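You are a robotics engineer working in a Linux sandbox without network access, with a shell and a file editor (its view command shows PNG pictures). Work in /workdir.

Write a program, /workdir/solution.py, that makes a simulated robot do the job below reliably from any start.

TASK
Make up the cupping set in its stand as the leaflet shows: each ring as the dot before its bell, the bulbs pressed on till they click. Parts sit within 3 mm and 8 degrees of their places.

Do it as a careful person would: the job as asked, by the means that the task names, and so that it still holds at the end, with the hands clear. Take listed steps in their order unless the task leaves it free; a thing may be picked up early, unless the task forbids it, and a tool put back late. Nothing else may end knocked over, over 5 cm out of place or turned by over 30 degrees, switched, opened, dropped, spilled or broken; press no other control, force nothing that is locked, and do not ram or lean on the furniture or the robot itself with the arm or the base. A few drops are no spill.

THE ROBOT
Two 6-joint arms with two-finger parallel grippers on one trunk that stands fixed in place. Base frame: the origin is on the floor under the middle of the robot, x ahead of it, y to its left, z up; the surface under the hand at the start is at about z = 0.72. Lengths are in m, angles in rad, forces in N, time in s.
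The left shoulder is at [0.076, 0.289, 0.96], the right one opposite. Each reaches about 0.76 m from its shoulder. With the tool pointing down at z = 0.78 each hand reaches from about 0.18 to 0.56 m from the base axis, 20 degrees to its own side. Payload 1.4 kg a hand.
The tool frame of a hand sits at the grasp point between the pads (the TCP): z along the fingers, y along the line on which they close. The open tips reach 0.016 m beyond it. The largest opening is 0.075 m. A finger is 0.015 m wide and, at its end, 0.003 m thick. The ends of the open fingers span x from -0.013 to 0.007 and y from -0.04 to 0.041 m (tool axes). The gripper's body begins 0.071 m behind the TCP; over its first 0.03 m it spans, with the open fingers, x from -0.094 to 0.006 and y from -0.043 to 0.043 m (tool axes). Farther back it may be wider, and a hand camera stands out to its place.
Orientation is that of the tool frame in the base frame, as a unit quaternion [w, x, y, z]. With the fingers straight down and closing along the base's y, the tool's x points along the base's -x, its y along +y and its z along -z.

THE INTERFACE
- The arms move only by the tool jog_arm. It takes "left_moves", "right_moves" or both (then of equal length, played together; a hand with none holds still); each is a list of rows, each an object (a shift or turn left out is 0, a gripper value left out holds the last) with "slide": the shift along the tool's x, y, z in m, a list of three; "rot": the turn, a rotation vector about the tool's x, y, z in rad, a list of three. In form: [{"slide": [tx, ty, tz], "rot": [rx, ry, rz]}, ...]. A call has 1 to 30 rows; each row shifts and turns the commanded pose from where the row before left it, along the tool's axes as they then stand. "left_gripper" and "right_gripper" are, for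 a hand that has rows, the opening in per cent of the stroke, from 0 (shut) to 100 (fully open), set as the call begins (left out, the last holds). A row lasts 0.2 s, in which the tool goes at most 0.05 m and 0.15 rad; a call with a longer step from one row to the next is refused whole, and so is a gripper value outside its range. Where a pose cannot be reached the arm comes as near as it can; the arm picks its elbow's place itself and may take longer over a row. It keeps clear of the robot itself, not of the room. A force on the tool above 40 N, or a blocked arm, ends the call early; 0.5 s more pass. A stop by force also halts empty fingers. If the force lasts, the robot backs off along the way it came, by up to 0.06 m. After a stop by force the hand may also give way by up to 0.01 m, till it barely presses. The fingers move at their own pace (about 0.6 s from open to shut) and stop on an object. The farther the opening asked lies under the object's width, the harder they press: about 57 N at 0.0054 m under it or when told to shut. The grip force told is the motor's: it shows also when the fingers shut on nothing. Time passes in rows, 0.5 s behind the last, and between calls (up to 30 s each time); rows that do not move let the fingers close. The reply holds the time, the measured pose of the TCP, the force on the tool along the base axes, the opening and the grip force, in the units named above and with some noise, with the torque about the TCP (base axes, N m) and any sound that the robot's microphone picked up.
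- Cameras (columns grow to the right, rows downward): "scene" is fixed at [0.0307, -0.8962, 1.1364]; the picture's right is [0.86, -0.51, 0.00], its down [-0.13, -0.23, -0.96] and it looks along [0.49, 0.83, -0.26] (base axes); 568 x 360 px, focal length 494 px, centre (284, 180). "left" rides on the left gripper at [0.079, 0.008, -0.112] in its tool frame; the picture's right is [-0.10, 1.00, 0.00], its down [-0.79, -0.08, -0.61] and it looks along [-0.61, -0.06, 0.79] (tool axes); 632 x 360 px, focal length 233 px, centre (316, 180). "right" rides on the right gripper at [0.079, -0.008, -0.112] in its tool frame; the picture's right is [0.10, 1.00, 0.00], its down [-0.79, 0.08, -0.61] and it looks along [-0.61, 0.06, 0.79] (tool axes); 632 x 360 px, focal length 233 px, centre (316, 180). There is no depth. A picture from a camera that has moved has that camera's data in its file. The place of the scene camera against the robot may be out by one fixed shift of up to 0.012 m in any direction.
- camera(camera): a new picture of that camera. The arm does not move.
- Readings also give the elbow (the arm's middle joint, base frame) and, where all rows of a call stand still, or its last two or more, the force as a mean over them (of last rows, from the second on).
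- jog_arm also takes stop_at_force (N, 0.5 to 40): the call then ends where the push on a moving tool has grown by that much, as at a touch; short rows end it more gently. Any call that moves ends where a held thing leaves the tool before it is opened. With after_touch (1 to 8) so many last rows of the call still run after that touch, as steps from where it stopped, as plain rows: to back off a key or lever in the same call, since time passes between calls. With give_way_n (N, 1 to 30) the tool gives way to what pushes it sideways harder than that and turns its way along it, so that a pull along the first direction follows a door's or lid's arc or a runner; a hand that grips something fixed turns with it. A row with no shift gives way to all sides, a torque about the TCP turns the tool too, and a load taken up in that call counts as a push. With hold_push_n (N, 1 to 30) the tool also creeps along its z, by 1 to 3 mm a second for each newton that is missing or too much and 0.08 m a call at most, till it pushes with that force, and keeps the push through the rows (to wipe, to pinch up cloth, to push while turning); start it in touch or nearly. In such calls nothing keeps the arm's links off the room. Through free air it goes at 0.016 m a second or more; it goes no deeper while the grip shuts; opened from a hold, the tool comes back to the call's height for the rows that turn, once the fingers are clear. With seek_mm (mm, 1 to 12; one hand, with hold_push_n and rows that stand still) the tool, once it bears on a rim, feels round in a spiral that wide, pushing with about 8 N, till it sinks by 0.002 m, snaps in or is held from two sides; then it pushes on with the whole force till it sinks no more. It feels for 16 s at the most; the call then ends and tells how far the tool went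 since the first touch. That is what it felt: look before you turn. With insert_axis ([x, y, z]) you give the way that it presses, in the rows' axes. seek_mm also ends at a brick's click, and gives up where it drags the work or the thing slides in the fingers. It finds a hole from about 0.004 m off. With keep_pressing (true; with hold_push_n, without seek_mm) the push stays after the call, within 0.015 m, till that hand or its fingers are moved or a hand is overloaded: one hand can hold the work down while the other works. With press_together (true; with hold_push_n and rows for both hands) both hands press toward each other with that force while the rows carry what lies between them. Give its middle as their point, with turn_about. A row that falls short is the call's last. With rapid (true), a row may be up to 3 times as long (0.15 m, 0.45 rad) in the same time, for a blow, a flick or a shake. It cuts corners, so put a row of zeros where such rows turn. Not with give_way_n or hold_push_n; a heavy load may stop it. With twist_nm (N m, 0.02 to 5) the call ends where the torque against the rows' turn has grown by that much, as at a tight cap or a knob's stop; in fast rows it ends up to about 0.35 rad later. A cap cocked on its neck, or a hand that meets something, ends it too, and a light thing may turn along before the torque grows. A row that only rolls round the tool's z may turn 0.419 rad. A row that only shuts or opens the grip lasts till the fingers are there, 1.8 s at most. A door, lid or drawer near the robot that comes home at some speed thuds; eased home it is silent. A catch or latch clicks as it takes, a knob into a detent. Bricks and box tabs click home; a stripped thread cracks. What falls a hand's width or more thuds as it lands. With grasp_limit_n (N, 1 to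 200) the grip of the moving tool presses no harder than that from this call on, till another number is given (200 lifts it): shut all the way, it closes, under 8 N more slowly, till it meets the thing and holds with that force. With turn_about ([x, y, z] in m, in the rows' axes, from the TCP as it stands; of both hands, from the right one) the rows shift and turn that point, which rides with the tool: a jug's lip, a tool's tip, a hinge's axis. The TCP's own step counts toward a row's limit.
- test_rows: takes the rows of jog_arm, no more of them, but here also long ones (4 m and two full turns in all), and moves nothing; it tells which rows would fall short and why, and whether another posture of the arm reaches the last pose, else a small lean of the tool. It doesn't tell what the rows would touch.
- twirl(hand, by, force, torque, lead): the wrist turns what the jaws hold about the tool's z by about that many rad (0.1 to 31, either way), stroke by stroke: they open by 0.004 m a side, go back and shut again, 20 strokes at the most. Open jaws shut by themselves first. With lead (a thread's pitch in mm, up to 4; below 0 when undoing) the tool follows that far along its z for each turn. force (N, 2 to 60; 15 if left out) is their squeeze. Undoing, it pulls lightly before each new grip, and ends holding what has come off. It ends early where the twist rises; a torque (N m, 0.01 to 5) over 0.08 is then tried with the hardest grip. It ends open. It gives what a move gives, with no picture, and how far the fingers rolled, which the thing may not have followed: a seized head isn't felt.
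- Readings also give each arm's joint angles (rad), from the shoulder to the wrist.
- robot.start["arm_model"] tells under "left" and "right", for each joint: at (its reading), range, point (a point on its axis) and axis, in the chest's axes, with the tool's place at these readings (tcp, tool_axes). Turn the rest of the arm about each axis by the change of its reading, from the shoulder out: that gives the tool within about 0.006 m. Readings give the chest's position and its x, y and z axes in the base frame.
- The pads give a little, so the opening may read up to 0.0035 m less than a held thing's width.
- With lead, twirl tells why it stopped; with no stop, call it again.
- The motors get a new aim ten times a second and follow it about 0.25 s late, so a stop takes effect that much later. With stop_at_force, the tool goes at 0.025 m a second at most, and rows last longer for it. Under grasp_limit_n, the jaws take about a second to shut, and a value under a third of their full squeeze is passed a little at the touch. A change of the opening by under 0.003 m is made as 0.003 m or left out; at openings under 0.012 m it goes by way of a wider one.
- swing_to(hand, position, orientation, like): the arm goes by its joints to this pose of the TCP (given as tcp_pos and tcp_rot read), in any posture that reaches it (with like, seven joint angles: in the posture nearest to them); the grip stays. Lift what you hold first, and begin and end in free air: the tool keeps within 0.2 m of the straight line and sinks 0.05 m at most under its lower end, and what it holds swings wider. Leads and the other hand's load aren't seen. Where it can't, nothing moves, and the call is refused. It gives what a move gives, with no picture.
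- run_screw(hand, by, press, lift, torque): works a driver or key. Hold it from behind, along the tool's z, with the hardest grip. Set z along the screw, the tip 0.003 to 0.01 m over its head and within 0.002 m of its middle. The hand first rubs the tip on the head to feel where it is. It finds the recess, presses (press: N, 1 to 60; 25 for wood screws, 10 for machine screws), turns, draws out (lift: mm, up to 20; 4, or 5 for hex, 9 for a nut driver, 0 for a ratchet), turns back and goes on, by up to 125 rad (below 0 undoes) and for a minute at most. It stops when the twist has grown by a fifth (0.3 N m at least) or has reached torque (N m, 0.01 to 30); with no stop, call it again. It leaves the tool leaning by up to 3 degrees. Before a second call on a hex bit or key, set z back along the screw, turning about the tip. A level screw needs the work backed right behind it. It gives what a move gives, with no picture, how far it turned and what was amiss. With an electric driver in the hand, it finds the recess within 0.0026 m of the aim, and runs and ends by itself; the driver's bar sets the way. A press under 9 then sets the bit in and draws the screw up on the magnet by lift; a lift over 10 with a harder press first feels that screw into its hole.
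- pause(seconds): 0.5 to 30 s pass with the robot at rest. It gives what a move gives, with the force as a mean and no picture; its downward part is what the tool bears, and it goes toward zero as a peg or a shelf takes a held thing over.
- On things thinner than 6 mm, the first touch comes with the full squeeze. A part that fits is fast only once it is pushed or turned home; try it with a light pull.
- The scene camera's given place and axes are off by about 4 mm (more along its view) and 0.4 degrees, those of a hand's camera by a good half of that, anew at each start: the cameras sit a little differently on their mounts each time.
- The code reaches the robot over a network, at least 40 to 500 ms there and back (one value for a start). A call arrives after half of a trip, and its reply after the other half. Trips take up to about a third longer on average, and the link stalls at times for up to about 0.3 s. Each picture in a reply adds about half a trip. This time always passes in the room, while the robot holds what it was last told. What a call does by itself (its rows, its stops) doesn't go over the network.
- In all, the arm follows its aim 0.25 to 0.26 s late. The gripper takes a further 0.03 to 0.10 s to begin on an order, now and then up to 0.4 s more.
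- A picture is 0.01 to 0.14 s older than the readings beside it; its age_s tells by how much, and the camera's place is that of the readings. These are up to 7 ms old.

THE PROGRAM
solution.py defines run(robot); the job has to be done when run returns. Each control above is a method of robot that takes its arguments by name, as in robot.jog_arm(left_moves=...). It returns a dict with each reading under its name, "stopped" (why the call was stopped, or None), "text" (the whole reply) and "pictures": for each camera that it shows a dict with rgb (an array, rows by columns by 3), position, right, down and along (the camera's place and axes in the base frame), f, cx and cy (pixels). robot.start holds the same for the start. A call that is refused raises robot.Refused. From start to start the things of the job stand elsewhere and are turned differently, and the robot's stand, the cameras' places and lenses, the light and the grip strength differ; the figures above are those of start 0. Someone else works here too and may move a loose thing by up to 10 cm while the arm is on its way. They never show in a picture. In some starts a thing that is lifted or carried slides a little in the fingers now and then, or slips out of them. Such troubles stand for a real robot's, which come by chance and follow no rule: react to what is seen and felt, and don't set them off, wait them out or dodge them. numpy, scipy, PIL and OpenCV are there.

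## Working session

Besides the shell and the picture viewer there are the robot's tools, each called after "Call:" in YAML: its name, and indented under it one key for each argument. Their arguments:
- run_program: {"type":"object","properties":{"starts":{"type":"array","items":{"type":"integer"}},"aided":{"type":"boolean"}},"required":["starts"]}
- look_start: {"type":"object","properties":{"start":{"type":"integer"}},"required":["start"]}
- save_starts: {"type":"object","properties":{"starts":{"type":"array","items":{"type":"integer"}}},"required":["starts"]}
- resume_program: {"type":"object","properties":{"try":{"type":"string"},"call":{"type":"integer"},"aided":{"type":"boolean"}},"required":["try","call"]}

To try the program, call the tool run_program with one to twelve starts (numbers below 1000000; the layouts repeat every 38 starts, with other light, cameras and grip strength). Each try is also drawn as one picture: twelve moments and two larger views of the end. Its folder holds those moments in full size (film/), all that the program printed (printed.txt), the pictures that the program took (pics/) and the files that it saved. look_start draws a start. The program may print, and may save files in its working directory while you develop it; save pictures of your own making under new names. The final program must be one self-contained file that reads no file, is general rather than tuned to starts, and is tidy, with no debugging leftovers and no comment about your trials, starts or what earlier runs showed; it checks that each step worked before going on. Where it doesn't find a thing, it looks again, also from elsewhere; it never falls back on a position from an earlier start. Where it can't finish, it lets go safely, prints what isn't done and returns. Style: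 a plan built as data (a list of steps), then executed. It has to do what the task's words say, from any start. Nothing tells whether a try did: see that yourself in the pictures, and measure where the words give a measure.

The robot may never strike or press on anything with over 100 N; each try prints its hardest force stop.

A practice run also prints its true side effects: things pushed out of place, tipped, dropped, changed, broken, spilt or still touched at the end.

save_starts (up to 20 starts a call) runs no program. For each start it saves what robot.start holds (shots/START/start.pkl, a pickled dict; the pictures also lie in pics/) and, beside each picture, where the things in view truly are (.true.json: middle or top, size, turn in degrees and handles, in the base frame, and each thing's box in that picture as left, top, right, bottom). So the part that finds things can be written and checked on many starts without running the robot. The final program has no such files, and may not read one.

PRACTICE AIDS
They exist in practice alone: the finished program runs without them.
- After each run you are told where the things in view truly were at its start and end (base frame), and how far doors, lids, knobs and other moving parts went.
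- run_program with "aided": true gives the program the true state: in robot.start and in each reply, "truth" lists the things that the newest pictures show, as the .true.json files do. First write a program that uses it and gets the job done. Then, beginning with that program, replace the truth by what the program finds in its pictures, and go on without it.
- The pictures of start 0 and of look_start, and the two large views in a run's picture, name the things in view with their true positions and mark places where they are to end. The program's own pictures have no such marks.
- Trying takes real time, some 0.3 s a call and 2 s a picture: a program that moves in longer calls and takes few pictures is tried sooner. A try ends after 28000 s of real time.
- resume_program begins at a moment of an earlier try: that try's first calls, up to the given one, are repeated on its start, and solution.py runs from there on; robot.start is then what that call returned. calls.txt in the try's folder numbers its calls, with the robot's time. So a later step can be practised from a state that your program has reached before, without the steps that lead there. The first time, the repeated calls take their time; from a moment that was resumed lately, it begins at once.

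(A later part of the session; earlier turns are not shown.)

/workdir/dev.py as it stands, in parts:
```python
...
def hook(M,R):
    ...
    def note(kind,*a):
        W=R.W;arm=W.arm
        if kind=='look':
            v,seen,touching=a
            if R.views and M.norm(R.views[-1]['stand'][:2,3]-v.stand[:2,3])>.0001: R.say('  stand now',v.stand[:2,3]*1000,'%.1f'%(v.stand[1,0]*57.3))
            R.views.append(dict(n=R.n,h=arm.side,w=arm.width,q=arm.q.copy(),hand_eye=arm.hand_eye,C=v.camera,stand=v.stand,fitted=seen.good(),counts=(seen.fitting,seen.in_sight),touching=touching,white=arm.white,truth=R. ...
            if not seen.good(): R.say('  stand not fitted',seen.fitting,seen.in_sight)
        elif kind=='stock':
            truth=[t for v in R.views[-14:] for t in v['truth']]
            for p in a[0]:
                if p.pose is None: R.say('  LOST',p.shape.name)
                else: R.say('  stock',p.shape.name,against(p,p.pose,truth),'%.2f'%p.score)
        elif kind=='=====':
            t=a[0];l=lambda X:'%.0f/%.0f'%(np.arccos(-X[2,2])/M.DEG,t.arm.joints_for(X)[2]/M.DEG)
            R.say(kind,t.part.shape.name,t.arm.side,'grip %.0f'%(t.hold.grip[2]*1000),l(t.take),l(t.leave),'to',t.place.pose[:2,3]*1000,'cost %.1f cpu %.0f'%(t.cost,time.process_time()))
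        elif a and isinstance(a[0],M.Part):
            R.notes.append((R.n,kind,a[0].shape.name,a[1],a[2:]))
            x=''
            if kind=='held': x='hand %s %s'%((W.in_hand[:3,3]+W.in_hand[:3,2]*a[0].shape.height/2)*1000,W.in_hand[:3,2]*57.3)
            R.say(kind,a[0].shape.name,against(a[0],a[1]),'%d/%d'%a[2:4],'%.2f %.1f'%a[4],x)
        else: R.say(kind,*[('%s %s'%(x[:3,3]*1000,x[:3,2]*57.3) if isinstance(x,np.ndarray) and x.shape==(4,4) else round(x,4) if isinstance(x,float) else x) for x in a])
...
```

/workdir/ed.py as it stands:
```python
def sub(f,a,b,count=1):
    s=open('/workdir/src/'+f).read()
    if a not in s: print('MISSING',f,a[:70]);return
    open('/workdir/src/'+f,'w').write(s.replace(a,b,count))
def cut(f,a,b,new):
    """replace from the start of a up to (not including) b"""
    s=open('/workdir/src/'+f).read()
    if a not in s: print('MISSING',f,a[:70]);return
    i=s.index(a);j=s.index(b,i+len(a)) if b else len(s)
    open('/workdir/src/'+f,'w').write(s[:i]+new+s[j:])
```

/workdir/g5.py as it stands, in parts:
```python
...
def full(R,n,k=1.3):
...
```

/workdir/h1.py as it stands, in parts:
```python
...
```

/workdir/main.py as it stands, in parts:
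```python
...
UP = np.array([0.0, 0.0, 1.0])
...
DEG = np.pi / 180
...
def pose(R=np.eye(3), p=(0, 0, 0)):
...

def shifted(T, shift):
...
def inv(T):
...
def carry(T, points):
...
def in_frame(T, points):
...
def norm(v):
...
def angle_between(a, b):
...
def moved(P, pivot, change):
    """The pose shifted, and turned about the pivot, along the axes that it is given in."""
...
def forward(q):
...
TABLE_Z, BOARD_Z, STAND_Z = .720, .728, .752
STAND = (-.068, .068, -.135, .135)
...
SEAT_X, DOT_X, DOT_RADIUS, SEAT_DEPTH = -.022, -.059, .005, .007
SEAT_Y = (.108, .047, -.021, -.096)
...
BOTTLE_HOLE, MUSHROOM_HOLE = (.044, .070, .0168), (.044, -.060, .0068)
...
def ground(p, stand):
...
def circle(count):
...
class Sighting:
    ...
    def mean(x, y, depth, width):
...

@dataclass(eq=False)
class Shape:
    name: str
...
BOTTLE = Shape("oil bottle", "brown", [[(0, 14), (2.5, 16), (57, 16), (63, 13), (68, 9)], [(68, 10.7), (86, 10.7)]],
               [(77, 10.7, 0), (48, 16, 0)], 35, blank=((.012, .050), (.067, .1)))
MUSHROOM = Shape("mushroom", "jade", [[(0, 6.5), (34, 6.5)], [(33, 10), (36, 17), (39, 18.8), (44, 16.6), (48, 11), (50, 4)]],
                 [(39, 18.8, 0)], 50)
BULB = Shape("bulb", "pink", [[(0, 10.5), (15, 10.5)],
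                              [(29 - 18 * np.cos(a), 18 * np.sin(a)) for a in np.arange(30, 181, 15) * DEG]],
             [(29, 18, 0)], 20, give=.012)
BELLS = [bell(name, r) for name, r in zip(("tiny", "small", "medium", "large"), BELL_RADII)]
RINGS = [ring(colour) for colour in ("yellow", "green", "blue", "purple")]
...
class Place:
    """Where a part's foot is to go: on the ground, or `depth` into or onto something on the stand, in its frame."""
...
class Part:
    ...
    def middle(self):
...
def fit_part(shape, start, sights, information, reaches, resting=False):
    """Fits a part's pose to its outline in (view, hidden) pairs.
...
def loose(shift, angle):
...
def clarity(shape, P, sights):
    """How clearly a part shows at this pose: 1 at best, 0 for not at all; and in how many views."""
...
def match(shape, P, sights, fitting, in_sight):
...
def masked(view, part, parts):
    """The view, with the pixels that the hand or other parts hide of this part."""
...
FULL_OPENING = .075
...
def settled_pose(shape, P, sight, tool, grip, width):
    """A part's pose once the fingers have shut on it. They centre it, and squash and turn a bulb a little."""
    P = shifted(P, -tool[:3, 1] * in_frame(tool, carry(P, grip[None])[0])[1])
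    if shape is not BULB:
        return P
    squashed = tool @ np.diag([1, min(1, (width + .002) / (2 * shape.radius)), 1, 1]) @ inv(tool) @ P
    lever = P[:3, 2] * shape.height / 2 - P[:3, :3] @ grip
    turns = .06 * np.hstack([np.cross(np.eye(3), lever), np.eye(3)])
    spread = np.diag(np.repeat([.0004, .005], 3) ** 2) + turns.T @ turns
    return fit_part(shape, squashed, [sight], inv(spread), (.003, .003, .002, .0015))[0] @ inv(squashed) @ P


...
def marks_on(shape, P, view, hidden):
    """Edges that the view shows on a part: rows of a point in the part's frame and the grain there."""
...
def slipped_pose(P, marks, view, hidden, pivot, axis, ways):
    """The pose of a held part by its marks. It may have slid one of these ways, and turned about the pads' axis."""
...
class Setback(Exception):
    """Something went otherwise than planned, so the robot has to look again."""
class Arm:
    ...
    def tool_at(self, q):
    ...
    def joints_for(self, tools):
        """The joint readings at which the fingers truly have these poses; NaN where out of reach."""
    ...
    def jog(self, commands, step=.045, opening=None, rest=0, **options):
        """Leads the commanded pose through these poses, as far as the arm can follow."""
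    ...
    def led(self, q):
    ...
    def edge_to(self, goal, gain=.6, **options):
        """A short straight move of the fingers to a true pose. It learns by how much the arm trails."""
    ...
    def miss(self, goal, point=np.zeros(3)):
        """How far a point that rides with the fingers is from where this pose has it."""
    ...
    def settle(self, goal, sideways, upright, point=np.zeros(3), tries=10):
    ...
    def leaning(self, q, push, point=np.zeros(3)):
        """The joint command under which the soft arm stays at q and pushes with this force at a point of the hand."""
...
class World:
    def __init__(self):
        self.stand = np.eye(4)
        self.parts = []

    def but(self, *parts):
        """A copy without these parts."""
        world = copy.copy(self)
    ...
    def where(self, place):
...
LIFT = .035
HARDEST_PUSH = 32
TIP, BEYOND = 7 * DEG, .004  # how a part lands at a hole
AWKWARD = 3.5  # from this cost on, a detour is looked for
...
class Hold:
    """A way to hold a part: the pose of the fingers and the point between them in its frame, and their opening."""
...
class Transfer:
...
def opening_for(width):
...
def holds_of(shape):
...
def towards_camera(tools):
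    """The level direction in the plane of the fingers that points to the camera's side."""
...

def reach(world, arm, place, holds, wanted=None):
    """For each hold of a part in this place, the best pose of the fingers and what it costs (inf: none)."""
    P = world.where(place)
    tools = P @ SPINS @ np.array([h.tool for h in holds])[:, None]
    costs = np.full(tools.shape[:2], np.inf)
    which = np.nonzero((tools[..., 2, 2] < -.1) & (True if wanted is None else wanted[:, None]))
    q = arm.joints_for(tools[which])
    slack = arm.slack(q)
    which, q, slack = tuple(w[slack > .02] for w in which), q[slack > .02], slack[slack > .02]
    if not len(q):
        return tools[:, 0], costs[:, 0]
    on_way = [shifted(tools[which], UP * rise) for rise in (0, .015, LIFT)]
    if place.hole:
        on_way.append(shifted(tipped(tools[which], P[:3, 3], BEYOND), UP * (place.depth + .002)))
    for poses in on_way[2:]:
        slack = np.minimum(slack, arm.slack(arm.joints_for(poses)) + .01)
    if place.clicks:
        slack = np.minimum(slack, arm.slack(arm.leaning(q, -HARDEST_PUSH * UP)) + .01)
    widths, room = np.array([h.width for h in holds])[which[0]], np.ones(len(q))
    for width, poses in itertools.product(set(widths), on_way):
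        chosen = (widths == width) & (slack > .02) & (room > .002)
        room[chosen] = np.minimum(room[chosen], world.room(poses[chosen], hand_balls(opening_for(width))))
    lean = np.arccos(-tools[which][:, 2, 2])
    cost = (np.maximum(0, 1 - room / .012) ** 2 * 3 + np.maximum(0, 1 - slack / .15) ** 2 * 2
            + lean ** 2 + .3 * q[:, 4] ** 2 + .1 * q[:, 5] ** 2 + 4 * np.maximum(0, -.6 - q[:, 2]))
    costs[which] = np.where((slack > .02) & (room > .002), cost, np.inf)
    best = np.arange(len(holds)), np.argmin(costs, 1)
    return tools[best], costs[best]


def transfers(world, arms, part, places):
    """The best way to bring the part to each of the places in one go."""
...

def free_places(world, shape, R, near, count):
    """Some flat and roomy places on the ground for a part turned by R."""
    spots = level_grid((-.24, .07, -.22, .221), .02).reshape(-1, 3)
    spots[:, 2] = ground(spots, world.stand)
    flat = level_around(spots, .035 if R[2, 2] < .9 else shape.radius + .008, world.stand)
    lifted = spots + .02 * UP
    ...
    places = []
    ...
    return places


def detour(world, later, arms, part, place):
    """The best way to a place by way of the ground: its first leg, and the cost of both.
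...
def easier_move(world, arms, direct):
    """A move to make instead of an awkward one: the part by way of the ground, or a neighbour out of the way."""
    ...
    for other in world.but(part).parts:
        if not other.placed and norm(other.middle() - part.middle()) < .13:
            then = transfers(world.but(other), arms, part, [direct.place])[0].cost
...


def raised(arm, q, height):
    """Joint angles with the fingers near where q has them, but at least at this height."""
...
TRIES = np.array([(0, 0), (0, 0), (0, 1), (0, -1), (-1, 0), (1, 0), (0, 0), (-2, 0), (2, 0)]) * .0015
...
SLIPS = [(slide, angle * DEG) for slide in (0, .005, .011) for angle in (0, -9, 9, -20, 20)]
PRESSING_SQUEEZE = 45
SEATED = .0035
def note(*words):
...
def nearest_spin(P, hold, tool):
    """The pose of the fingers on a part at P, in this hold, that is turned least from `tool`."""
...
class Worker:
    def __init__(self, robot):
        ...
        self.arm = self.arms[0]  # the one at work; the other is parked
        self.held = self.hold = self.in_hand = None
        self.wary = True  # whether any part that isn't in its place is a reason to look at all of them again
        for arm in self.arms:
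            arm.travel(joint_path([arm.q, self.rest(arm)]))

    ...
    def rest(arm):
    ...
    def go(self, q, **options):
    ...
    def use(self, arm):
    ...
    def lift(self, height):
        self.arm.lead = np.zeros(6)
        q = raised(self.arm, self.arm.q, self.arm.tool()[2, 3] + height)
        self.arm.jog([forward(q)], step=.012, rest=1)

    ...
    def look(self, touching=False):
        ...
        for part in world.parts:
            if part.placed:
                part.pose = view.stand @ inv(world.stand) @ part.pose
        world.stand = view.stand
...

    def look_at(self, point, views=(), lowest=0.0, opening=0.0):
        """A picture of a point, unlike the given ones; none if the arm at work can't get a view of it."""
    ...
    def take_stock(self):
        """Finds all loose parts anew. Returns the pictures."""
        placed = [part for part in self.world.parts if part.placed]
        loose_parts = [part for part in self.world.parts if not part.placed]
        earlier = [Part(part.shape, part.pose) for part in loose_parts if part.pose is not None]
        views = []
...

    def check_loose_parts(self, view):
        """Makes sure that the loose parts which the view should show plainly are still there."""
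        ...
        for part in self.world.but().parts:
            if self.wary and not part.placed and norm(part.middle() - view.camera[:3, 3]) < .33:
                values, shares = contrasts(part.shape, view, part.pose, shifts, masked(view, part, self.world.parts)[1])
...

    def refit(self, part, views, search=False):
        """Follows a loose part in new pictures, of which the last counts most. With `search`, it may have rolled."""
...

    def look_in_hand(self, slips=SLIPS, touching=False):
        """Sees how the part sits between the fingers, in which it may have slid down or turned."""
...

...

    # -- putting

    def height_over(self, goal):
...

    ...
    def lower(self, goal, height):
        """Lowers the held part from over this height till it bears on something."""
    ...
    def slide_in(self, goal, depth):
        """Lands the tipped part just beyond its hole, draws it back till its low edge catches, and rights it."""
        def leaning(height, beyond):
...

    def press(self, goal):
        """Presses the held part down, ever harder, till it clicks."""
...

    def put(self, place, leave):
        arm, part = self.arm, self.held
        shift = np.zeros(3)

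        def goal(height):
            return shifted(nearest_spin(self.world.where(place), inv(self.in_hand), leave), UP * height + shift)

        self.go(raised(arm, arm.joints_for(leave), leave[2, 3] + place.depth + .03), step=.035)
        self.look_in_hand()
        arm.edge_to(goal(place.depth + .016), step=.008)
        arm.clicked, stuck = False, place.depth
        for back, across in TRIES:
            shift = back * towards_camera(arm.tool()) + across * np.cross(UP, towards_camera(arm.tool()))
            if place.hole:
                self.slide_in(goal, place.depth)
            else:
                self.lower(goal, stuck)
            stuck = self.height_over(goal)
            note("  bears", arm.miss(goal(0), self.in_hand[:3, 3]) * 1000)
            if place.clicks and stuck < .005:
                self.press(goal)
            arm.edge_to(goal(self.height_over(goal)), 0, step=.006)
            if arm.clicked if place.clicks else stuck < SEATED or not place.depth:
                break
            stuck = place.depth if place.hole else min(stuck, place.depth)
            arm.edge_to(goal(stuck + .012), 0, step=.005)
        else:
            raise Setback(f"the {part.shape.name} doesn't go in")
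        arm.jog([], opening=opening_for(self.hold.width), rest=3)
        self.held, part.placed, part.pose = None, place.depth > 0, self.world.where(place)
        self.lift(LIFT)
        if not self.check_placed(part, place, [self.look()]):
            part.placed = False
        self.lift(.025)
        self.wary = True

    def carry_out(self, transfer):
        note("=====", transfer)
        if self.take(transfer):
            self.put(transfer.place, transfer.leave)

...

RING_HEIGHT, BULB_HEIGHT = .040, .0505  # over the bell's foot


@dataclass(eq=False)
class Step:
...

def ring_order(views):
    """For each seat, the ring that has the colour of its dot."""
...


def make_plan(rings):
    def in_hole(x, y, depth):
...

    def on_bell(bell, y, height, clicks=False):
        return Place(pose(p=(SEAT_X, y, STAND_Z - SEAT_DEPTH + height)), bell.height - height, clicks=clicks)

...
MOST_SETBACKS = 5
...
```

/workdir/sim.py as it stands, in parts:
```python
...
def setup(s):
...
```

```bash
cd /workdir && python - <<'E'
from ed import *
sub('d_hand.py','turns = .06 *','turns = .09 *')
# ---- planner
sub('f_plan.py','''        self.parts = []

''','''        self.parts = []
        self.mishaps = []  # arms, and poses of their fingers at which something went wrong

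''')
sub('f_plan.py','HARDEST_PUSH = 32','HARDEST_PUSH = 38\nMOST_GIVE = .24  # how far the command may lie from the tool before the arm counts as blocked')
sub('f_plan.py','def reach(world, arm, place, holds, wanted=None):','def reach(world, arm, place, holds, wanted=None, pressing=False):')
cut('f_plan.py','    if place.clicks:','    widths, room','''    cost = np.zeros(len(q))
    if pressing:
        command = arm.leaning(q, -HARDEST_PUSH * UP)
        slack = np.minimum(slack, arm.slack(command) + .01)
        cost += 40 * np.maximum(0, norm(forward(command)[:, :3, 3] - forward(q)[:, :3, 3]) - MOST_GIVE + .03)
    for T in (T for other, T in world.mishaps if other is arm):
        cost += 2 * np.exp(-np.sum(((tools[which] - T) / (.5, .5, .5, .04)) ** 2, (1, 2)))
''')
sub('f_plan.py','''    cost = (np.maximum(0, 1 - room / .012) ** 2 * 3 + np.maximum(0, 1 - slack / .15) ** 2 * 2
            + lean''','''    cost += (np.maximum(0, 1 - room / .012) ** 2 * 3 + np.maximum(0, 1 - slack / .15) ** 2 * 2
             + lean''')
sub('f_plan.py','not other.placed and','not other.place and')
sub('f_plan.py','def free_places(','''def pressing_move(world, arms, part):
    """The best way to hold a part that sits in its place, to press it home."""
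    holds, options = holds_of(part.shape), []
    for arm in arms:
        tools, costs = reach(world.but(part), arm, part.place, holds, pressing=True)
        options += [Transfer(part, part.place, arm, h, T, T, cost + h.cost) for h, T, cost in zip(holds, tools, costs)]
    return min(options, key=lambda t: t.cost)


def free_places(''')

# ---- worker
cut('g_job.py','TRIES = ','PRESSING_SQUEEZE','''TRIES = np.array([(0, 0), (0, 0), (0, 1), (0, -1), (-1, 0), (1, 0), (0, 0), (-2, 0), (2, 0), (0, 0), (1, 1), (1, -1)])
''')
sub('g_job.py','''        self.held = self.hold = self.in_hand = None
''','''        self.held = self.hold = self.in_hand = None
        self.origin = None  # the place from which the held part was taken
        self.glimpses = []  # the last looks at it: the opening, the way down in the tool frame, and marks on it
''')
sub('g_job.py','            if part.placed:\n','            if part.place:\n')
sub('g_job.py','''        placed = [part for part in self.world.parts if part.placed]
        loose_parts = [part for part in self.world.parts if not part.placed]
''','''        placed = [part for part in self.world.parts if part.place]
        loose_parts = [part for part in self.world.parts if not part.place]
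''')
sub('g_job.py','not part.placed and norm','not part.place and norm')
cut('g_job.py','    def look_in_hand','    # -- putting','''    def look_in_hand(self):
        """Sees how the part sits between the fingers, in which it may have slid or turned."""
        arm, part = self.arm, self.held
        view = self.look()
        self.check_grip()
        tool, sight = arm.tool(), masked(view, part, self.world.parts)
        P, score = tool @ self.in_hand, 0
        self.glimpses = [glimpse for glimpse in self.glimpses[-3:] if abs(glimpse[0] - arm.width) < .003]
        if self.glimpses:
            ways = np.array([-UP, tool[:3, :3] @ self.glimpses[-1][1], tool[:3, 2]])
            marks, pivot = np.vstack([glimpse[2] for glimpse in self.glimpses]), carry(P, self.hold.grip[None])[0]
            P, score = slipped_pose(P, marks, *sight, pivot, tool[:3, 1], ways)
        part.pose = settled_pose(part.shape, P, sight, tool, self.hold.grip, arm.width)
        self.glimpses.append((arm.width, -tool[2, :3], marks_on(part.shape, part.pose, *sight)))
        self.in_hand = inv(tool) @ part.pose
        note("held", part, part.pose, score * 100, 0, clarity(part.shape, part.pose, [sight]))

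    def check_grip(self):
        part = self.held
        if self.hold.width - self.arm.width > part.shape.give + .004:
            self.held = None
            raise Setback(f"the {part.shape.name} has left the fingers")

    def check_placed(self, part, views):
        """Makes sure that the views don't show the part to be missing from its place."""
        P, depth = part.pose, part.place.depth
        sights = [masked(view, part, self.world.parts) for view in views]
        starts = [P, shifted(P, UP * depth / 2), shifted(P, UP * depth)]
        starts += [moved(starts[1], P[:3, 3], np.r_[0, 0, 0, 12 * DEG * axis]) for axis in circle(4)]
        fits = []
        for k, start in enumerate(starts):
            found, _, fitting, in_sight = fit_part(part.shape, start, sights, loose(.003, .08), (.004, .003, .002, .0015))
            fits.append((match(part.shape, found, sights, fitting, in_sight) - .06 * (k > 0), found))
        score, found = max(fits, key=lambda fit: fit[0])
        clear, share = clarity(part.shape, found, sights)
        note("placed", part, found, score * 100, fits[0][0] * 100, (clear, share))
        if share > .4 and max(score, clear) < .08:
            part.place, part.clicked = None, False
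            raise Setback(f"the {part.shape.name} isn't in its place")

    # -- taking

    def grasp(self, transfer, squeeze):
        """Shuts the fingers on the part. Returns False instead if it lies otherwise than was planned for."""
        part, hold, tool = transfer.part, transfer.hold, transfer.take
        self.use(transfer.arm)
        arm, planned, opening = self.arm, Part(part.shape, part.pose), opening_for(hold.width)
        views = self.look_at(part.middle(), opening=FULL_OPENING)
        if views and part.place:
            self.check_placed(part, views)
        elif views:
            self.check_loose_parts(views[0])
            self.refit(part, views, search=True)
        if norm(part.middle() - planned.middle()) > .006 or angle_between(part.pose[:3, 2], planned.pose[:3, 2]) > .25:
            return False
        tool = nearest_spin(part.pose, hold.tool, tool)
        self.go(raised(arm, arm.joints_for(transfer.take), tool[2, 3] + .06), opening=min(opening + .01, FULL_OPENING))
        for heights in ((LIFT,), (.02, .004)):
            for height in heights:
                arm.edge_to(shifted(tool, UP * height), step=.012, opening=opening)
            views.append(self.look())
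            if not part.place:
                self.refit(part, views)
            tool = nearest_spin(part.pose, hold.tool, tool)
        arm.settle(tool, .0012, .0015)
        note("at", arm.miss(tool) * 1000)
        if norm(arm.miss(tool)) > .004:
            raise Setback(f"the fingers don't get round the {part.shape.name}")
        arm.jog([], opening=0, rest=5, grasp_limit_n=squeeze)
        note("shut", arm.width, hold.width, arm.reply[arm.side + "_grip_force"], inv(arm.tool()) @ part.pose)
        if not -.002 < hold.width - arm.width < part.shape.give:
            raise Setback(f"the fingers missed the {part.shape.name}")
        return True

    def take(self, transfer):
        part = transfer.part
        if not self.grasp(transfer, part.shape.squeeze):
            return False
        self.held, self.hold, self.in_hand = part, transfer.hold, inv(self.arm.tool()) @ part.pose
        self.origin, self.glimpses = Place(part.pose), []
        self.look_in_hand()
        self.lift(LIFT)
        self.look_in_hand()
        return True

    def release(self, width):
        self.arm.jog([], opening=opening_for(width), rest=3)
        self.held = None
        self.lift(LIFT)

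''')
cut('g_job.py','    def press(self, goal):',None,'''    def put(self, place, leave):
        """Brings the held part to a place, feels its way in, and lets go of it there."""
        arm, part = self.arm, self.held
        shift, drifts = np.zeros(3), [np.zeros(3)]

        def goal(height):
            return shifted(nearest_spin(self.world.where(place), inv(self.in_hand), leave), UP * height + shift)

        self.go(raised(arm, arm.joints_for(leave), leave[2, 3] + place.depth + .03), step=.035)
        self.look_in_hand()
        arm.edge_to(goal(place.depth + .016), step=.008)
        stuck = place.depth
        for back, across in TRIES[:5] * .002 if place.hole else TRIES * .001:
            way = towards_camera(arm.tool())
            shift = back * way + across * np.cross(UP, way) - np.mean(drifts, 0) * .7
            if place.hole:
                self.slide_in(goal, place.depth)
            else:
                self.lower(goal, stuck)
                drifts.append(arm.miss(goal(0), self.in_hand[:3, 3]) * (-1, -1, 0))
            stuck = self.height_over(goal)
            note("  bears", arm.miss(goal(0), self.in_hand[:3, 3]) * 1000)
            arm.edge_to(goal(stuck), 0, step=.006)
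            if stuck < SEATED + .001 * (part.shape is BULB) or not place.depth:
                break
            stuck = place.depth if place.hole else min(stuck, place.depth)
            arm.edge_to(goal(stuck + .012), 0, step=.005)
        else:
            raise Setback(f"the {part.shape.name} doesn't go in")
        part.place, part.pose = place if place.depth else None, self.world.where(place)
        self.release(self.hold.width)
        view = self.look()
        self.lift(.025)
        if part.place:
            self.check_placed(part, [view])
        self.wary = True

    def move(self, transfer):
        note("=====", transfer)
        if self.take(transfer):
            self.put(transfer.place, transfer.leave)

    def press(self, transfer):
        """Takes hold of a part in its place and presses it down, ever harder, till it clicks."""
        note("=====", transfer)
        arm, part = transfer.arm, transfer.part
        arm.clicked = False
        if not self.grasp(transfer, PRESSING_SQUEEZE):
            return
        q, foot = arm.q, in_frame(arm.tool(), part.pose[:3, 3])
        try:
            for force in range(8, HARDEST_PUSH + 1, 3):
                command = arm.led(arm.leaning(q, -force * UP, foot))
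                if arm.clicked or norm(command[:3, 3] - forward(q)[:3, 3]) > MOST_GIVE:
                    break
                arm.jog([command], step=.005, rest=1)
                note("  press", force, (arm.tool_at(arm.q) - arm.tool_at(q))[:3, 3] * 1000, np.array(arm.reply[arm.side + "_contact_force"]), arm.width)
            arm.jog([arm.led(q)], step=.008, rest=1)
        finally:
            part.clicked = arm.clicked
        self.release(transfer.hold.width)
        view = self.look()
        self.lift(.025)
        self.check_placed(part, [view])
        if not part.clicked:
            raise Setback(f"the {part.shape.name} doesn't click")

    # -- after a setback

    def set_down(self):
        """Puts the held part on the ground: upright if may be, else as it is held or where it came from."""
        part, world = self.held, self.world.but(self.held)
        hold = Hold(inv(self.in_hand), self.hold.grip, self.hold.width, 0)
        places = [(0, place) for place in free_places(world, part.shape, np.eye(3), part.middle(), 8)]
        places += [(3, place) for place in free_places(world, part.shape, part.pose[:3, :3], part.middle(), 4)]
        options = []
        for dislike, place in places + [(1, self.origin)]:
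            (leave,), (cost,) = reach(world, self.arm, place, [hold])
            options.append((cost + dislike, place, leave))
        cost, place, leave = min(options, key=lambda option: option[0])
        if not np.isfinite(cost):
            raise Setback(f"there is no place for the {part.shape.name}")
        self.put(place, leave)

    def free_hand(self):
        """Sets down what the hand still holds, and lifts the open hand clear."""
        for _ in range(3):
            with contextlib.suppress(Setback, self.arm.robot.Refused):
                if self.held:
                    self.arm.jog([], rest=5)
                    self.check_grip()
                    self.lift(.04)
                    self.look_in_hand()
                    self.set_down()
        if self.held:
            points = carry(self.arm.tool() @ self.in_hand, self.held.shape.skin)
            with contextlib.suppress(Setback):
                self.lift(-(points[:, 2] - ground(points, self.world.stand)).min())
        self.release(max(self.arm.width, .036))
''')
sub('g_job.py','''        q = raised(self.arm, self.arm.q, self.arm.tool()[2, 3] + height)
''','''        q = raised(self.arm, self.arm.q, self.arm.tool()[2, 3] + height)
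''')

# ---- steps
cut('h_steps.py','@dataclass(eq=False)\nclass Step:','def ring_order','''MOST_MOVES, MOST_SETBACKS = 60, 10


@dataclass(eq=False)
class Step:
    """Put a part of this shape in this place, or press it home there. A stage's steps may be taken in any order."""
    stage: int
    action: str
    name: str
    shape: Shape
    place: Place

    def part(self, world):
        return next((part for part in world.parts if part.place is self.place), None)

    def done(self, world):
        part = self.part(world)
        return part is not None and (part.clicked or self.action == "put")


''')
cut('h_steps.py','    def on_bell(',None,'''    def on_bell(bell, y, height):
        return Place(pose(p=(SEAT_X, y, STAND_Z - SEAT_DEPTH + height)), bell.height - height)

    plan = [Step(1, "put", "the oil bottle in its hole", BOTTLE, in_hole(*BOTTLE_HOLE[:2], .016)),
            Step(2, "put", "the mushroom in its hole", MUSHROOM, in_hole(*MUSHROOM_HOLE[:2], .015))]
    for bell, ring, y in zip(BELLS, rings, SEAT_Y):
        top = on_bell(bell, y, BULB_HEIGHT)
        plan += [Step(3, "put", f"the {bell.name} in its seat", bell, in_hole(SEAT_X, y, SEAT_DEPTH)),
                 Step(4, "put", f"the {ring.name} on the {bell.name}", ring, on_bell(bell, y, RING_HEIGHT)),
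                 Step(5, "put", f"a bulb on the {bell.name}", BULB, top),
                 Step(6, "press", f"the bulb on the {bell.name} till it clicks", BULB, top)]
    return sorted(plan, key=lambda step: step.stage)


def early_move(world, arms, steps):
    """A move to make first, if the bottle or the mushroom in their holes would bar the way to a later part."""
    later = world.but()
    for step in steps:
        part = next((p for p in later.parts if p.shape is step.shape and not p.place), None)
        if step.stage > 3 or not part:
            continue
        if step.stage > 1 and part.middle()[0] > STAND[0]:
            then = transfers(later, arms, part, [step.place])[0].cost
            if then > AWKWARD:
                first, cost = detour(world, later, arms, part, step.place)
                if cost < then - .5:
                    return first
        if step.stage < 3:
            later.parts = later.but(part).parts + [Part(part.shape, world.where(step.place), step.place)]
    return None


def putting_move(world, arms, steps):
    """The move that does the easiest of these steps, or makes it easier."""
    parts = [p for p in world.but().parts if not p.place and any(p.shape is step.shape for step in steps)]
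    options, costs = {}, np.full((len(parts), len(steps)), 1000.0)
    for i, part in enumerate(parts):
        fitting = [k for k, step in enumerate(steps) if step.shape is part.shape]
        for k, transfer in zip(fitting, transfers(world, arms, part, [steps[k].place for k in fitting])):
            options[i, k], costs[i, k] = transfer, min(transfer.cost, 20)
    pairs = [pair for pair in zip(*linear_sum_assignment(costs)) if pair in options]
    if not pairs:
        raise Setback(f"the {steps[0].shape.name} can't be found")
    pair = min(pairs, key=lambda pair: costs[pair])
    return options[pair] if costs[pair] < AWKWARD else easier_move(world, arms, options[pair])


def next_move(worker, left):
    """What to do next about the steps that are left, and how."""
    world, arms = worker.world, worker.arms
    steps = [step for step in left if step.stage == left[0].stage]
    if steps[0].action == "press":
        moves = [pressing_move(world, arms, step.part(world)) for step in steps]
        action, transfer = worker.press, min(moves, key=lambda t: t.cost + 2 * (t.arm is not worker.arm))
    else:
        early = early_move(world, arms, left) if steps[0].stage < 3 else None
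        action, transfer = worker.move, early or putting_move(world, arms, steps)
    if not np.isfinite(transfer.cost):
        raise Setback(f"the {transfer.part.shape.name} can't be reached")
    return action, transfer


def execute(worker, plan):
    """Works through the plan. After a setback the hand is freed and everything is looked at anew."""
    world, setbacks, upset = worker.world, 0, False
    for _ in range(MOST_MOVES):
        transfer = None
        try:
            if upset:
                worker.free_hand()
                worker.take_stock()
                upset = False
            left = [step for step in plan if not step.done(world)]
            if not left:
                break
            action, transfer = next_move(worker, left)
            action(transfer)
        except (Setback, worker.arm.robot.Refused) as setback:
            note("SETBACK", str(setback))
            if transfer:
                world.mishaps.append((transfer.arm, transfer.leave if worker.held else transfer.take))
            setbacks, upset = setbacks + 1, True
            if setbacks > MOST_SETBACKS:
                break
    if upset:
        worker.free_hand()


def run(robot):
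    worker = Worker(robot)
    worker.world.parts = [Part(shape) for shape in [BOTTLE, MUSHROOM] + BELLS + RINGS + [BULB] * 4]
    plan = make_plan(ring_order(worker.take_stock()))
    execute(worker, plan)
    worker.go(worker.rest(worker.arm))
    for step in plan:
        if not step.done(worker.world):
            print("not done:", step.action, step.name)
''')
sub('h_steps.py','''over the bell's foot


MOST''','''over the bell's foot
MOST''')
E
sed -i 's/p.placed) for p in W.world.parts/p.place is not None) for p in W.world.parts/' dev.py
cat > p1.py <<'E'
from sim import *
import sys
class Wk:
    move='move';press='press'
def trial(s,verbose=False):
    w,arms,S=setup(s);out=[];t0=time.time();W=Wk();W.world,W.arms,W.arm=w,arms,arms[0]
    for p,r in zip([p for p in w.parts if p.shape.bore],RINGS): p.shape=r
    plan=make_plan(RINGS)
    for it in range(28):
        left=[x for x in plan if not x.done(w)]
        if not left: break
        try: action,t=next_move(W,left)
        except Setback as e:
            out.append('!'+str(e))
            for x in [x for x in left if x.stage==left[0].stage][:1]:
                p=next((p for p in w.parts if p.shape is x.shape and not p.place),None) or x.part(w)
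                if p is None: plan.remove(x);continue
                p.place=x.place;p.pose=w.where(x.place);p.clicked=x.action=='press'
            continue
        l=lambda X:np.arccos(-X[2,2])/DEG
        out.append('%s%s:%s%d,%d(%.1f)'%('P' if action=='press' else '' if t.place.depth else '>',t.part.shape.name[:3],t.arm.side[0],l(t.take),l(t.leave),t.cost))
        t.part.pose=w.where(t.place);W.arm=t.arm;t.part.clicked=action=='press'
        if t.place.depth: t.part.place=t.place
    print(s,len(w.parts),'%.0fs'%(time.time()-t0),' '.join(o for o in out if verbose or o[0] in '>!' or float(o.split('(')[1][:-1])>2.9),flush=True)
if __name__=='__main__':
    for s in sys.argv[1:]: trial(int(s.rstrip('v')),s[-1]=='v')
E
python build.py && python -m pyflakes main.py 2>&1 | head; (python p1.py 0v &  python p1.py 20v; wait)
```

```text
python3.13: No module named pyflakes
0 14 54s oil:r29,29(0.8) mus:l45,45(1.7) lar:r0,0(0.7) med:r10,10(0.8) tin:l10,10(0.8) sma:l19,19(1.1) yel:l12,25(1.6) blu:r0,0(2.6) gre:r0,0(2.6) pur:r0,0(2.9) bul:r25,50(1.2) bul:r35,40(1.5) bul:r30,45(1.6) bul:l25,50(2.1) Pbul:l14,14(0.3) Pbul:l19,19(0.4) Pbul:r4,4(0.2) Pbul:r10,10(0.3)
20 14 65s oil:r54,54(2.3) mus:l45,45(1.8) tin:l14,14(0.9) lar:r19,19(1.0) sma:l19,19(1.0) !the medium bell can't be reached yel:l0,0(1.8) gre:l4,4(3.0) blu:r9,29(3.5) pur:r4,4(4.5) bul:r25,25(0.6) bul:l40,35(1.6) bul:r10,65(1.6) bul:l48,65(2.8) Pbul:l14,14(0.3) Pbul:l19,19(0.4) Pbul:l25,25(1.3) Pbul:r25,25(0.5)
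```

Call:
run_program:
  starts: [0,1,9,22]
  aided: true

```text
start 0: the program ran to its end; ended at 1229 s after 844 calls; force stops 0; side effects: none; picture: runs/023_start0/film.png
truly, at the start (base frame, m): tiny cupping bell middle [0.49, 0.116, 0.759], turned -70.0 degrees; size ring middle [0.355, 0.016, 0.731], turned 131.0 degrees; small cupping bell middle [0.547, 0.14, 0.759], turned -90.0 degrees; size ring middle [0.311, -0.097, 0.725], turned 90.0 degrees; medium cupping bell middle [0.555, -0.26, 0.759], turned -90.0 degrees; size ring middle [0.296, -0.037, 0.725], turned 108.0 degrees; large cupping bell middle [0.478, -0.26, 0.759], turned -90.0 degrees; size ring middle [0.295, -0.159, 0.725], turned 162.0 degrees; glide oil bottle middle [0.613, -0.173, 0.771], turned -79.0 degrees; jade mushroom middle [0.623, 0.072, 0.753], turned -147.0 degrees; suction bulb middle [0.406, 0.238, 0.736], turned -102.0 degrees; suction bulb middle [0.37, 0.091, 0.744], turned 2.0 degrees; suction bulb middle [0.417, -0.241, 0.744], turned 77.0 degrees; suction bulb middle [0.411, -0.343, 0.736], turned -145.0 degrees; cupping stand middle [0.51, -0.06, 0.74], turned -90.0 degrees; parts board middle [0.515, -0.06, 0.73], turned -90.0 degrees
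truly, at the end (base frame, m): tiny cupping bell middle [0.488, 0.047, 0.775], turned -69.0 degrees; size ring middle [0.488, 0.047, 0.788], turned -98.0 degrees; small cupping bell middle [0.488, -0.013, 0.775], turned -68.0 degrees; size ring middle [0.488, -0.012, 0.788], turned -173.0 degrees; medium cupping bell middle [0.488, -0.082, 0.775], turned -112.0 degrees; size ring middle [0.488, -0.081, 0.789], turned 145.0 degrees; large cupping bell middle [0.488, -0.157, 0.775], turned -75.0 degrees; size ring middle [0.488, -0.157, 0.789], turned 135.0 degrees; glide oil bottle middle [0.554, 0.01, 0.779], turned -56.0 degrees; jade mushroom middle [0.554, -0.12, 0.761], turned -162.0 degrees; suction bulb middle [0.488, 0.047, 0.818], turned 75.0 degrees; suction bulb middle [0.488, -0.013, 0.818], turned 97.0 degrees; suction bulb middle [0.488, -0.082, 0.818], turned -178.0 degrees; suction bulb middle [0.488, -0.157, 0.818], turned -159.0 degrees; yellow toner plug middle [0.392, -0.384, 0.726], turned 90.0 degrees; purple toner plug middle [0.392, -0.427, 0.726], turned 90.0 degrees

start 1: the program ran to its end; ended at 1706 s after 919 calls; force stops 0; side effects: none; picture: runs/023_start1/film.png
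truly, at the start (base frame, m): tiny cupping bell middle [0.479, 0.261, 0.759], turned 134.0 degrees; size ring middle [0.309, 0.346, 0.725], turned -172.0 degrees; small cupping bell middle [0.651, 0.233, 0.759], turned 157.0 degrees; size ring middle [0.312, 0.071, 0.725], turned 20.0 degrees; medium cupping bell middle [0.615, -0.094, 0.759], turned -85.0 degrees; size ring middle [0.316, -0.088, 0.725], turned -29.0 degrees; large cupping bell middle [0.478, -0.11, 0.759], turned -90.0 degrees; size ring middle [0.398, 0.015, 0.735], turned -162.0 degrees; glide oil bottle middle [0.632, -0.029, 0.771], turned 38.0 degrees; jade mushroom middle [0.622, 0.122, 0.753], turned 100.0 degrees; suction bulb middle [0.422, 0.333, 0.744], turned -172.0 degrees; suction bulb middle [0.301, 0.184, 0.736], turned -148.0 degrees; suction bulb middle [0.439, -0.2, 0.736], turned -172.0 degrees; suction bulb middle [0.402, -0.125, 0.751], turned -90.0 degrees; cupping stand middle [0.51, 0.09, 0.74], turned -90.0 degrees; yellow toner plug middle [0.392, -0.234, 0.726], turned 90.0 degrees
truly, at the end (base frame, m): tiny cupping bell middle [0.484, 0.199, 0.775], turned 107.0 degrees; size ring middle [0.483, 0.199, 0.788], turned -163.0 degrees; small cupping bell middle [0.485, 0.138, 0.775], turned 157.0 degrees; size ring middle [0.485, 0.138, 0.788], turned 69.0 degrees; medium cupping bell middle [0.484, 0.07, 0.775], turned -61.0 degrees; size ring middle [0.484, 0.07, 0.789], turned 39.0 degrees; large cupping bell middle [0.484, -0.005, 0.775], turned -74.0 degrees; size ring middle [0.485, -0.004, 0.789], turned 143.0 degrees; glide oil bottle middle [0.55, 0.161, 0.779], turned 53.0 degrees; jade mushroom middle [0.551, 0.031, 0.761], turned 85.0 degrees; suction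 bulb middle [0.484, 0.199, 0.819], turned 163.0 degrees; suction bulb middle [0.485, 0.138, 0.819], turned -134.0 degrees; suction bulb middle [0.484, -0.004, 0.819], turned -82.0 degrees; blue toner plug middle [0.392, -0.404, 0.726], turned 90.0 degrees; green toner plug middle [0.392, -0.447, 0.726], turned 90.0 degrees; orange toner plug middle [0.392, -0.362, 0.726], turned 90.0 degrees
not done: put a bulb on the medium bell
not done: press the bulb on the tiny bell till it clicks
not done: press the bulb on the small bell till it clicks
not done: press the bulb on the medium bell till it clicks
not done: press the bulb on the large bell till it clicks

start 9: the program ran to its end; ended at 940 s after 635 calls; force stops 0; side effects: none; picture: runs/023_start9/film.png
truly, at the start (base frame, m): tiny cupping bell middle [0.494, 0.076, 0.759], turned 163.0 degrees; size ring middle [0.361, 0.026, 0.733], turned -67.0 degrees; small cupping bell middle [0.547, 0.09, 0.759], turned -90.0 degrees; size ring middle [0.323, -0.196, 0.725], turned 176.0 degrees; medium cupping bell middle [0.636, -0.045, 0.759], turned 28.0 degrees; size ring middle [0.302, -0.077, 0.725], turned 110.0 degrees; large cupping bell middle [0.51, -0.343, 0.759], turned 24.0 degrees; size ring middle [0.281, -0.144, 0.725], turned -54.0 degrees; glide oil bottle middle [0.627, -0.17, 0.771], turned 39.0 degrees; jade mushroom middle [0.631, 0.039, 0.753], turned -25.0 degrees; suction bulb middle [0.422, -0.043, 0.744], turned -18.0 degrees; suction bulb middle [0.392, 0.196, 0.736], turned 38.0 degrees; suction bulb middle [0.402, -0.255, 0.751], turned -90.0 degrees; suction bulb middle [0.402, -0.325, 0.751], turned -90.0 degrees; yellow toner plug middle [0.392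, -0.434, 0.726], turned 90.0 degrees; purple toner plug middle [0.392, -0.477, 0.726], turned 90.0 degrees
truly, at the end (base frame, m): tiny cupping bell middle [0.488, -0.001, 0.775], turned 148.0 degrees; size ring middle [0.488, -0.002, 0.788], turned -106.0 degrees; small cupping bell middle [0.488, -0.063, 0.775], turned -121.0 degrees; size ring middle [0.488, -0.063, 0.788], turned -91.0 degrees; medium cupping bell middle [0.487, -0.131, 0.775], turned 59.0 degrees; size ring middle [0.487, -0.131, 0.789], turned 126.0 degrees; large cupping bell middle [0.488, -0.206, 0.775], turned 47.0 degrees; size ring middle [0.488, -0.207, 0.789], turned -98.0 degrees; glide oil bottle middle [0.554, -0.041, 0.779], turned 53.0 degrees; suction bulb middle [0.488, -0.063, 0.818], turned -55.0 degrees; suction bulb middle [0.488, -0.001, 0.818], turned 124.0 degrees; suction bulb middle [0.487, -0.131, 0.818], turned -30.0 degrees; suction bulb middle [0.488, -0.206, 0.818], turned -67.0 degrees; yellow toner plug middle [0.392, -0.434, 0.726], turned 90.0 degrees; purple toner plug middle [0.392, -0.477, 0.726], turned 90.0 degrees; red toner plug middle [0.392, -0.519, 0.726], turned 90.0 degrees

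start 22: the program ran to its end; ended at 1033 s after 760 calls; force stops 0; side effects: none; picture: runs/023_start22/film.png
truly, at the start (base frame, m): tiny cupping bell middle [0.329, 0.143, 0.751], turned -90.0 degrees; size ring middle [0.433, 0.268, 0.733], turned -166.0 degrees; small cupping bell middle [0.547, 0.29, 0.759], turned -90.0 degrees; size ring middle [0.286, 0.033, 0.725], turned 41.0 degrees; medium cupping bell middle [0.634, 0.22, 0.759], turned -51.0 degrees; size ring middle [0.295, -0.086, 0.725], turned 179.0 degrees; large cupping bell middle [0.481, -0.15, 0.759], turned 125.0 degrees; size ring middle [0.383, 0.024, 0.733], turned 105.0 degrees; glide oil bottle middle [0.617, -0.069, 0.771], turned 142.0 degrees; jade mushroom middle [0.641, 0.138, 0.753], turned -130.0 degrees; suction bulb middle [0.296, 0.277, 0.736], turned 138.0 degrees; suction bulb middle [0.373, 0.324, 0.744], turned 57.0 degrees; suction bulb middle [0.402, -0.055, 0.751], turned -90.0 degrees; suction bulb middle [0.402, -0.125, 0.751], turned -90.0 degrees; cupping stand middle [0.51, 0.09, 0.74], turned -90.0 degrees; parts board middle [0.515, 0.09, 0.73], turned -90.0 degrees
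truly, at the end (base frame, m): tiny cupping bell middle [0.486, 0.199, 0.775], turned -79.0 degrees; size ring middle [0.486, 0.199, 0.788], turned -169.0 degrees; small cupping bell middle [0.485, 0.138, 0.775], turned -104.0 degrees; size ring middle [0.484, 0.138, 0.788], turned 47.0 degrees; medium cupping bell middle [0.486, 0.069, 0.775], turned -83.0 degrees; size ring middle [0.486, 0.069, 0.789], turned 144.0 degrees; large cupping bell middle [0.487, -0.005, 0.775], turned 141.0 degrees; size ring middle [0.487, -0.005, 0.789], turned -9.0 degrees; glide oil bottle middle [0.551, 0.161, 0.779], turned 165.0 degrees; jade mushroom middle [0.553, 0.031, 0.761], turned -145.0 degrees; suction bulb middle [0.485, 0.138, 0.818], turned -177.0 degrees; suction bulb middle [0.486, 0.199, 0.818], turned 148.0 degrees; suction bulb middle [0.486, 0.069, 0.818], turned -67.0 degrees; suction bulb middle [0.487, -0.005, 0.818], turned -82.0 degrees; blue toner plug middle [0.392, -0.404, 0.726], turned 90.0 degrees; green toner plug middle [0.392, -0.447, 0.726], turned 90.0 degrees
```

```bash
cd /workdir; for s in 0 1 9 22; do echo "== $s"; grep "SETBACK\|LOST\|END\|  call [^h]\|Error" runs/023_start$s/out.txt | cut -c1-150 | head -30; done; python h1.py 023
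```

```text
== 0
166 284s SETBACK the mushroom doesn't go in
844 1229s END cpu 117
== 1
294 485s SETBACK the bulb has been moved
655 1019s SETBACK the bulb can't be reached
684 1096s SETBACK the bulb can't be reached
713 1171s SETBACK the bulb can't be reached
742 1247s SETBACK the bulb can't be reached
771 1321s SETBACK the bulb can't be reached
800 1397s SETBACK the bulb can't be reached
829 1471s SETBACK the bulb can't be reached
858 1547s SETBACK the bulb can't be reached
887 1622s SETBACK the bulb can't be reached
916 1697s SETBACK the bulb can't be reached
919 1706s END cpu 106
== 9
635 940s END cpu 96
== 22
760 1033s END cpu 103
('held', 'bell') 69 xy [0.2 1.1 5.6] z [-1.2  0.1  1. ] dt [0.  0.  0.6] score [ 0.  30.  54.6]
('held', 'bottle') 16 xy [0.3 1.3 2. ] z [-1.2 -0.4  0.6] dt [-1.   0.   0.2] score [ 0. 55. 70.]
('held', 'bulb') 81 xy [0.3 1.  2.1] z [-0.8  0.2  1. ] dt [-5. -2.  2.] score [ 0. 48. 76.]
('held', 'mushroom') 28 xy [0.6 3.  6.3] z [-1.   0.1  0.9] dt [-2.  0.  1.] score [ 0.  57.5 70.3]
('held', 'ring') 84 xy [0.3 0.8 1.7] z [-0.8  0.5  1.8] dt [-1.8  0.   1. ] score [ 0. 58. 75.]
('placed', 'bell') 16 xy [0.3 0.9 1.8] z [-0.4 -0.   1. ] dt [0. 1. 2.] score [47.2 55.5 63.2]
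('placed', 'bottle') 4 xy [0.2 0.8 1.4] z [-1.  -0.8 -0.4] dt [0.  0.  0.8] score [49. 53. 57.]
('placed', 'bulb') 39 xy [0.2 0.8 1.5] z [0.4 1.1 1.8] dt [0. 0. 1.] score [76. 79. 82.]
('placed', 'mushroom') 4 xy [1.  1.3 1.7] z [-1.5 -0.9 -0.6] dt [1.2 2.  2.8] score [54.4 57.5 58. ]
('placed', 'ring') 16 xy [0.3 0.7 1.1] z [0.3 0.8 1.4] dt [-1.   0.5  1.2] score [55.8 61.  68.2]
('refit', 'bell') 51 xy [0.1 0.6 3.4] z [-0.  0. -0.] dt [0. 0. 0.] score [45.  53.  60.5]
('refit', 'bottle') 12 xy [0.2 0.8 1.4] z [0. 0. 0.] dt [0. 0. 0.] score [48.6 58.  67.9]
('refit', 'bulb') 45 xy [0.2 0.6 1.6] z [-0.5  0.5  1.2] dt [-3.   0.   0.8] score [68.  81.  88.8]
('refit', 'mushroom') 15 xy [0.7 1.2 3.7] z [-0.  0.  0.] dt [0. 0. 0.] score [50.1 65.  73. ]
('refit', 'ring') 48 xy [0.2 0.7 1.4] z [-0.3  0.   0. ] dt [0. 0. 0.] score [72.4 81.  87. ]
```

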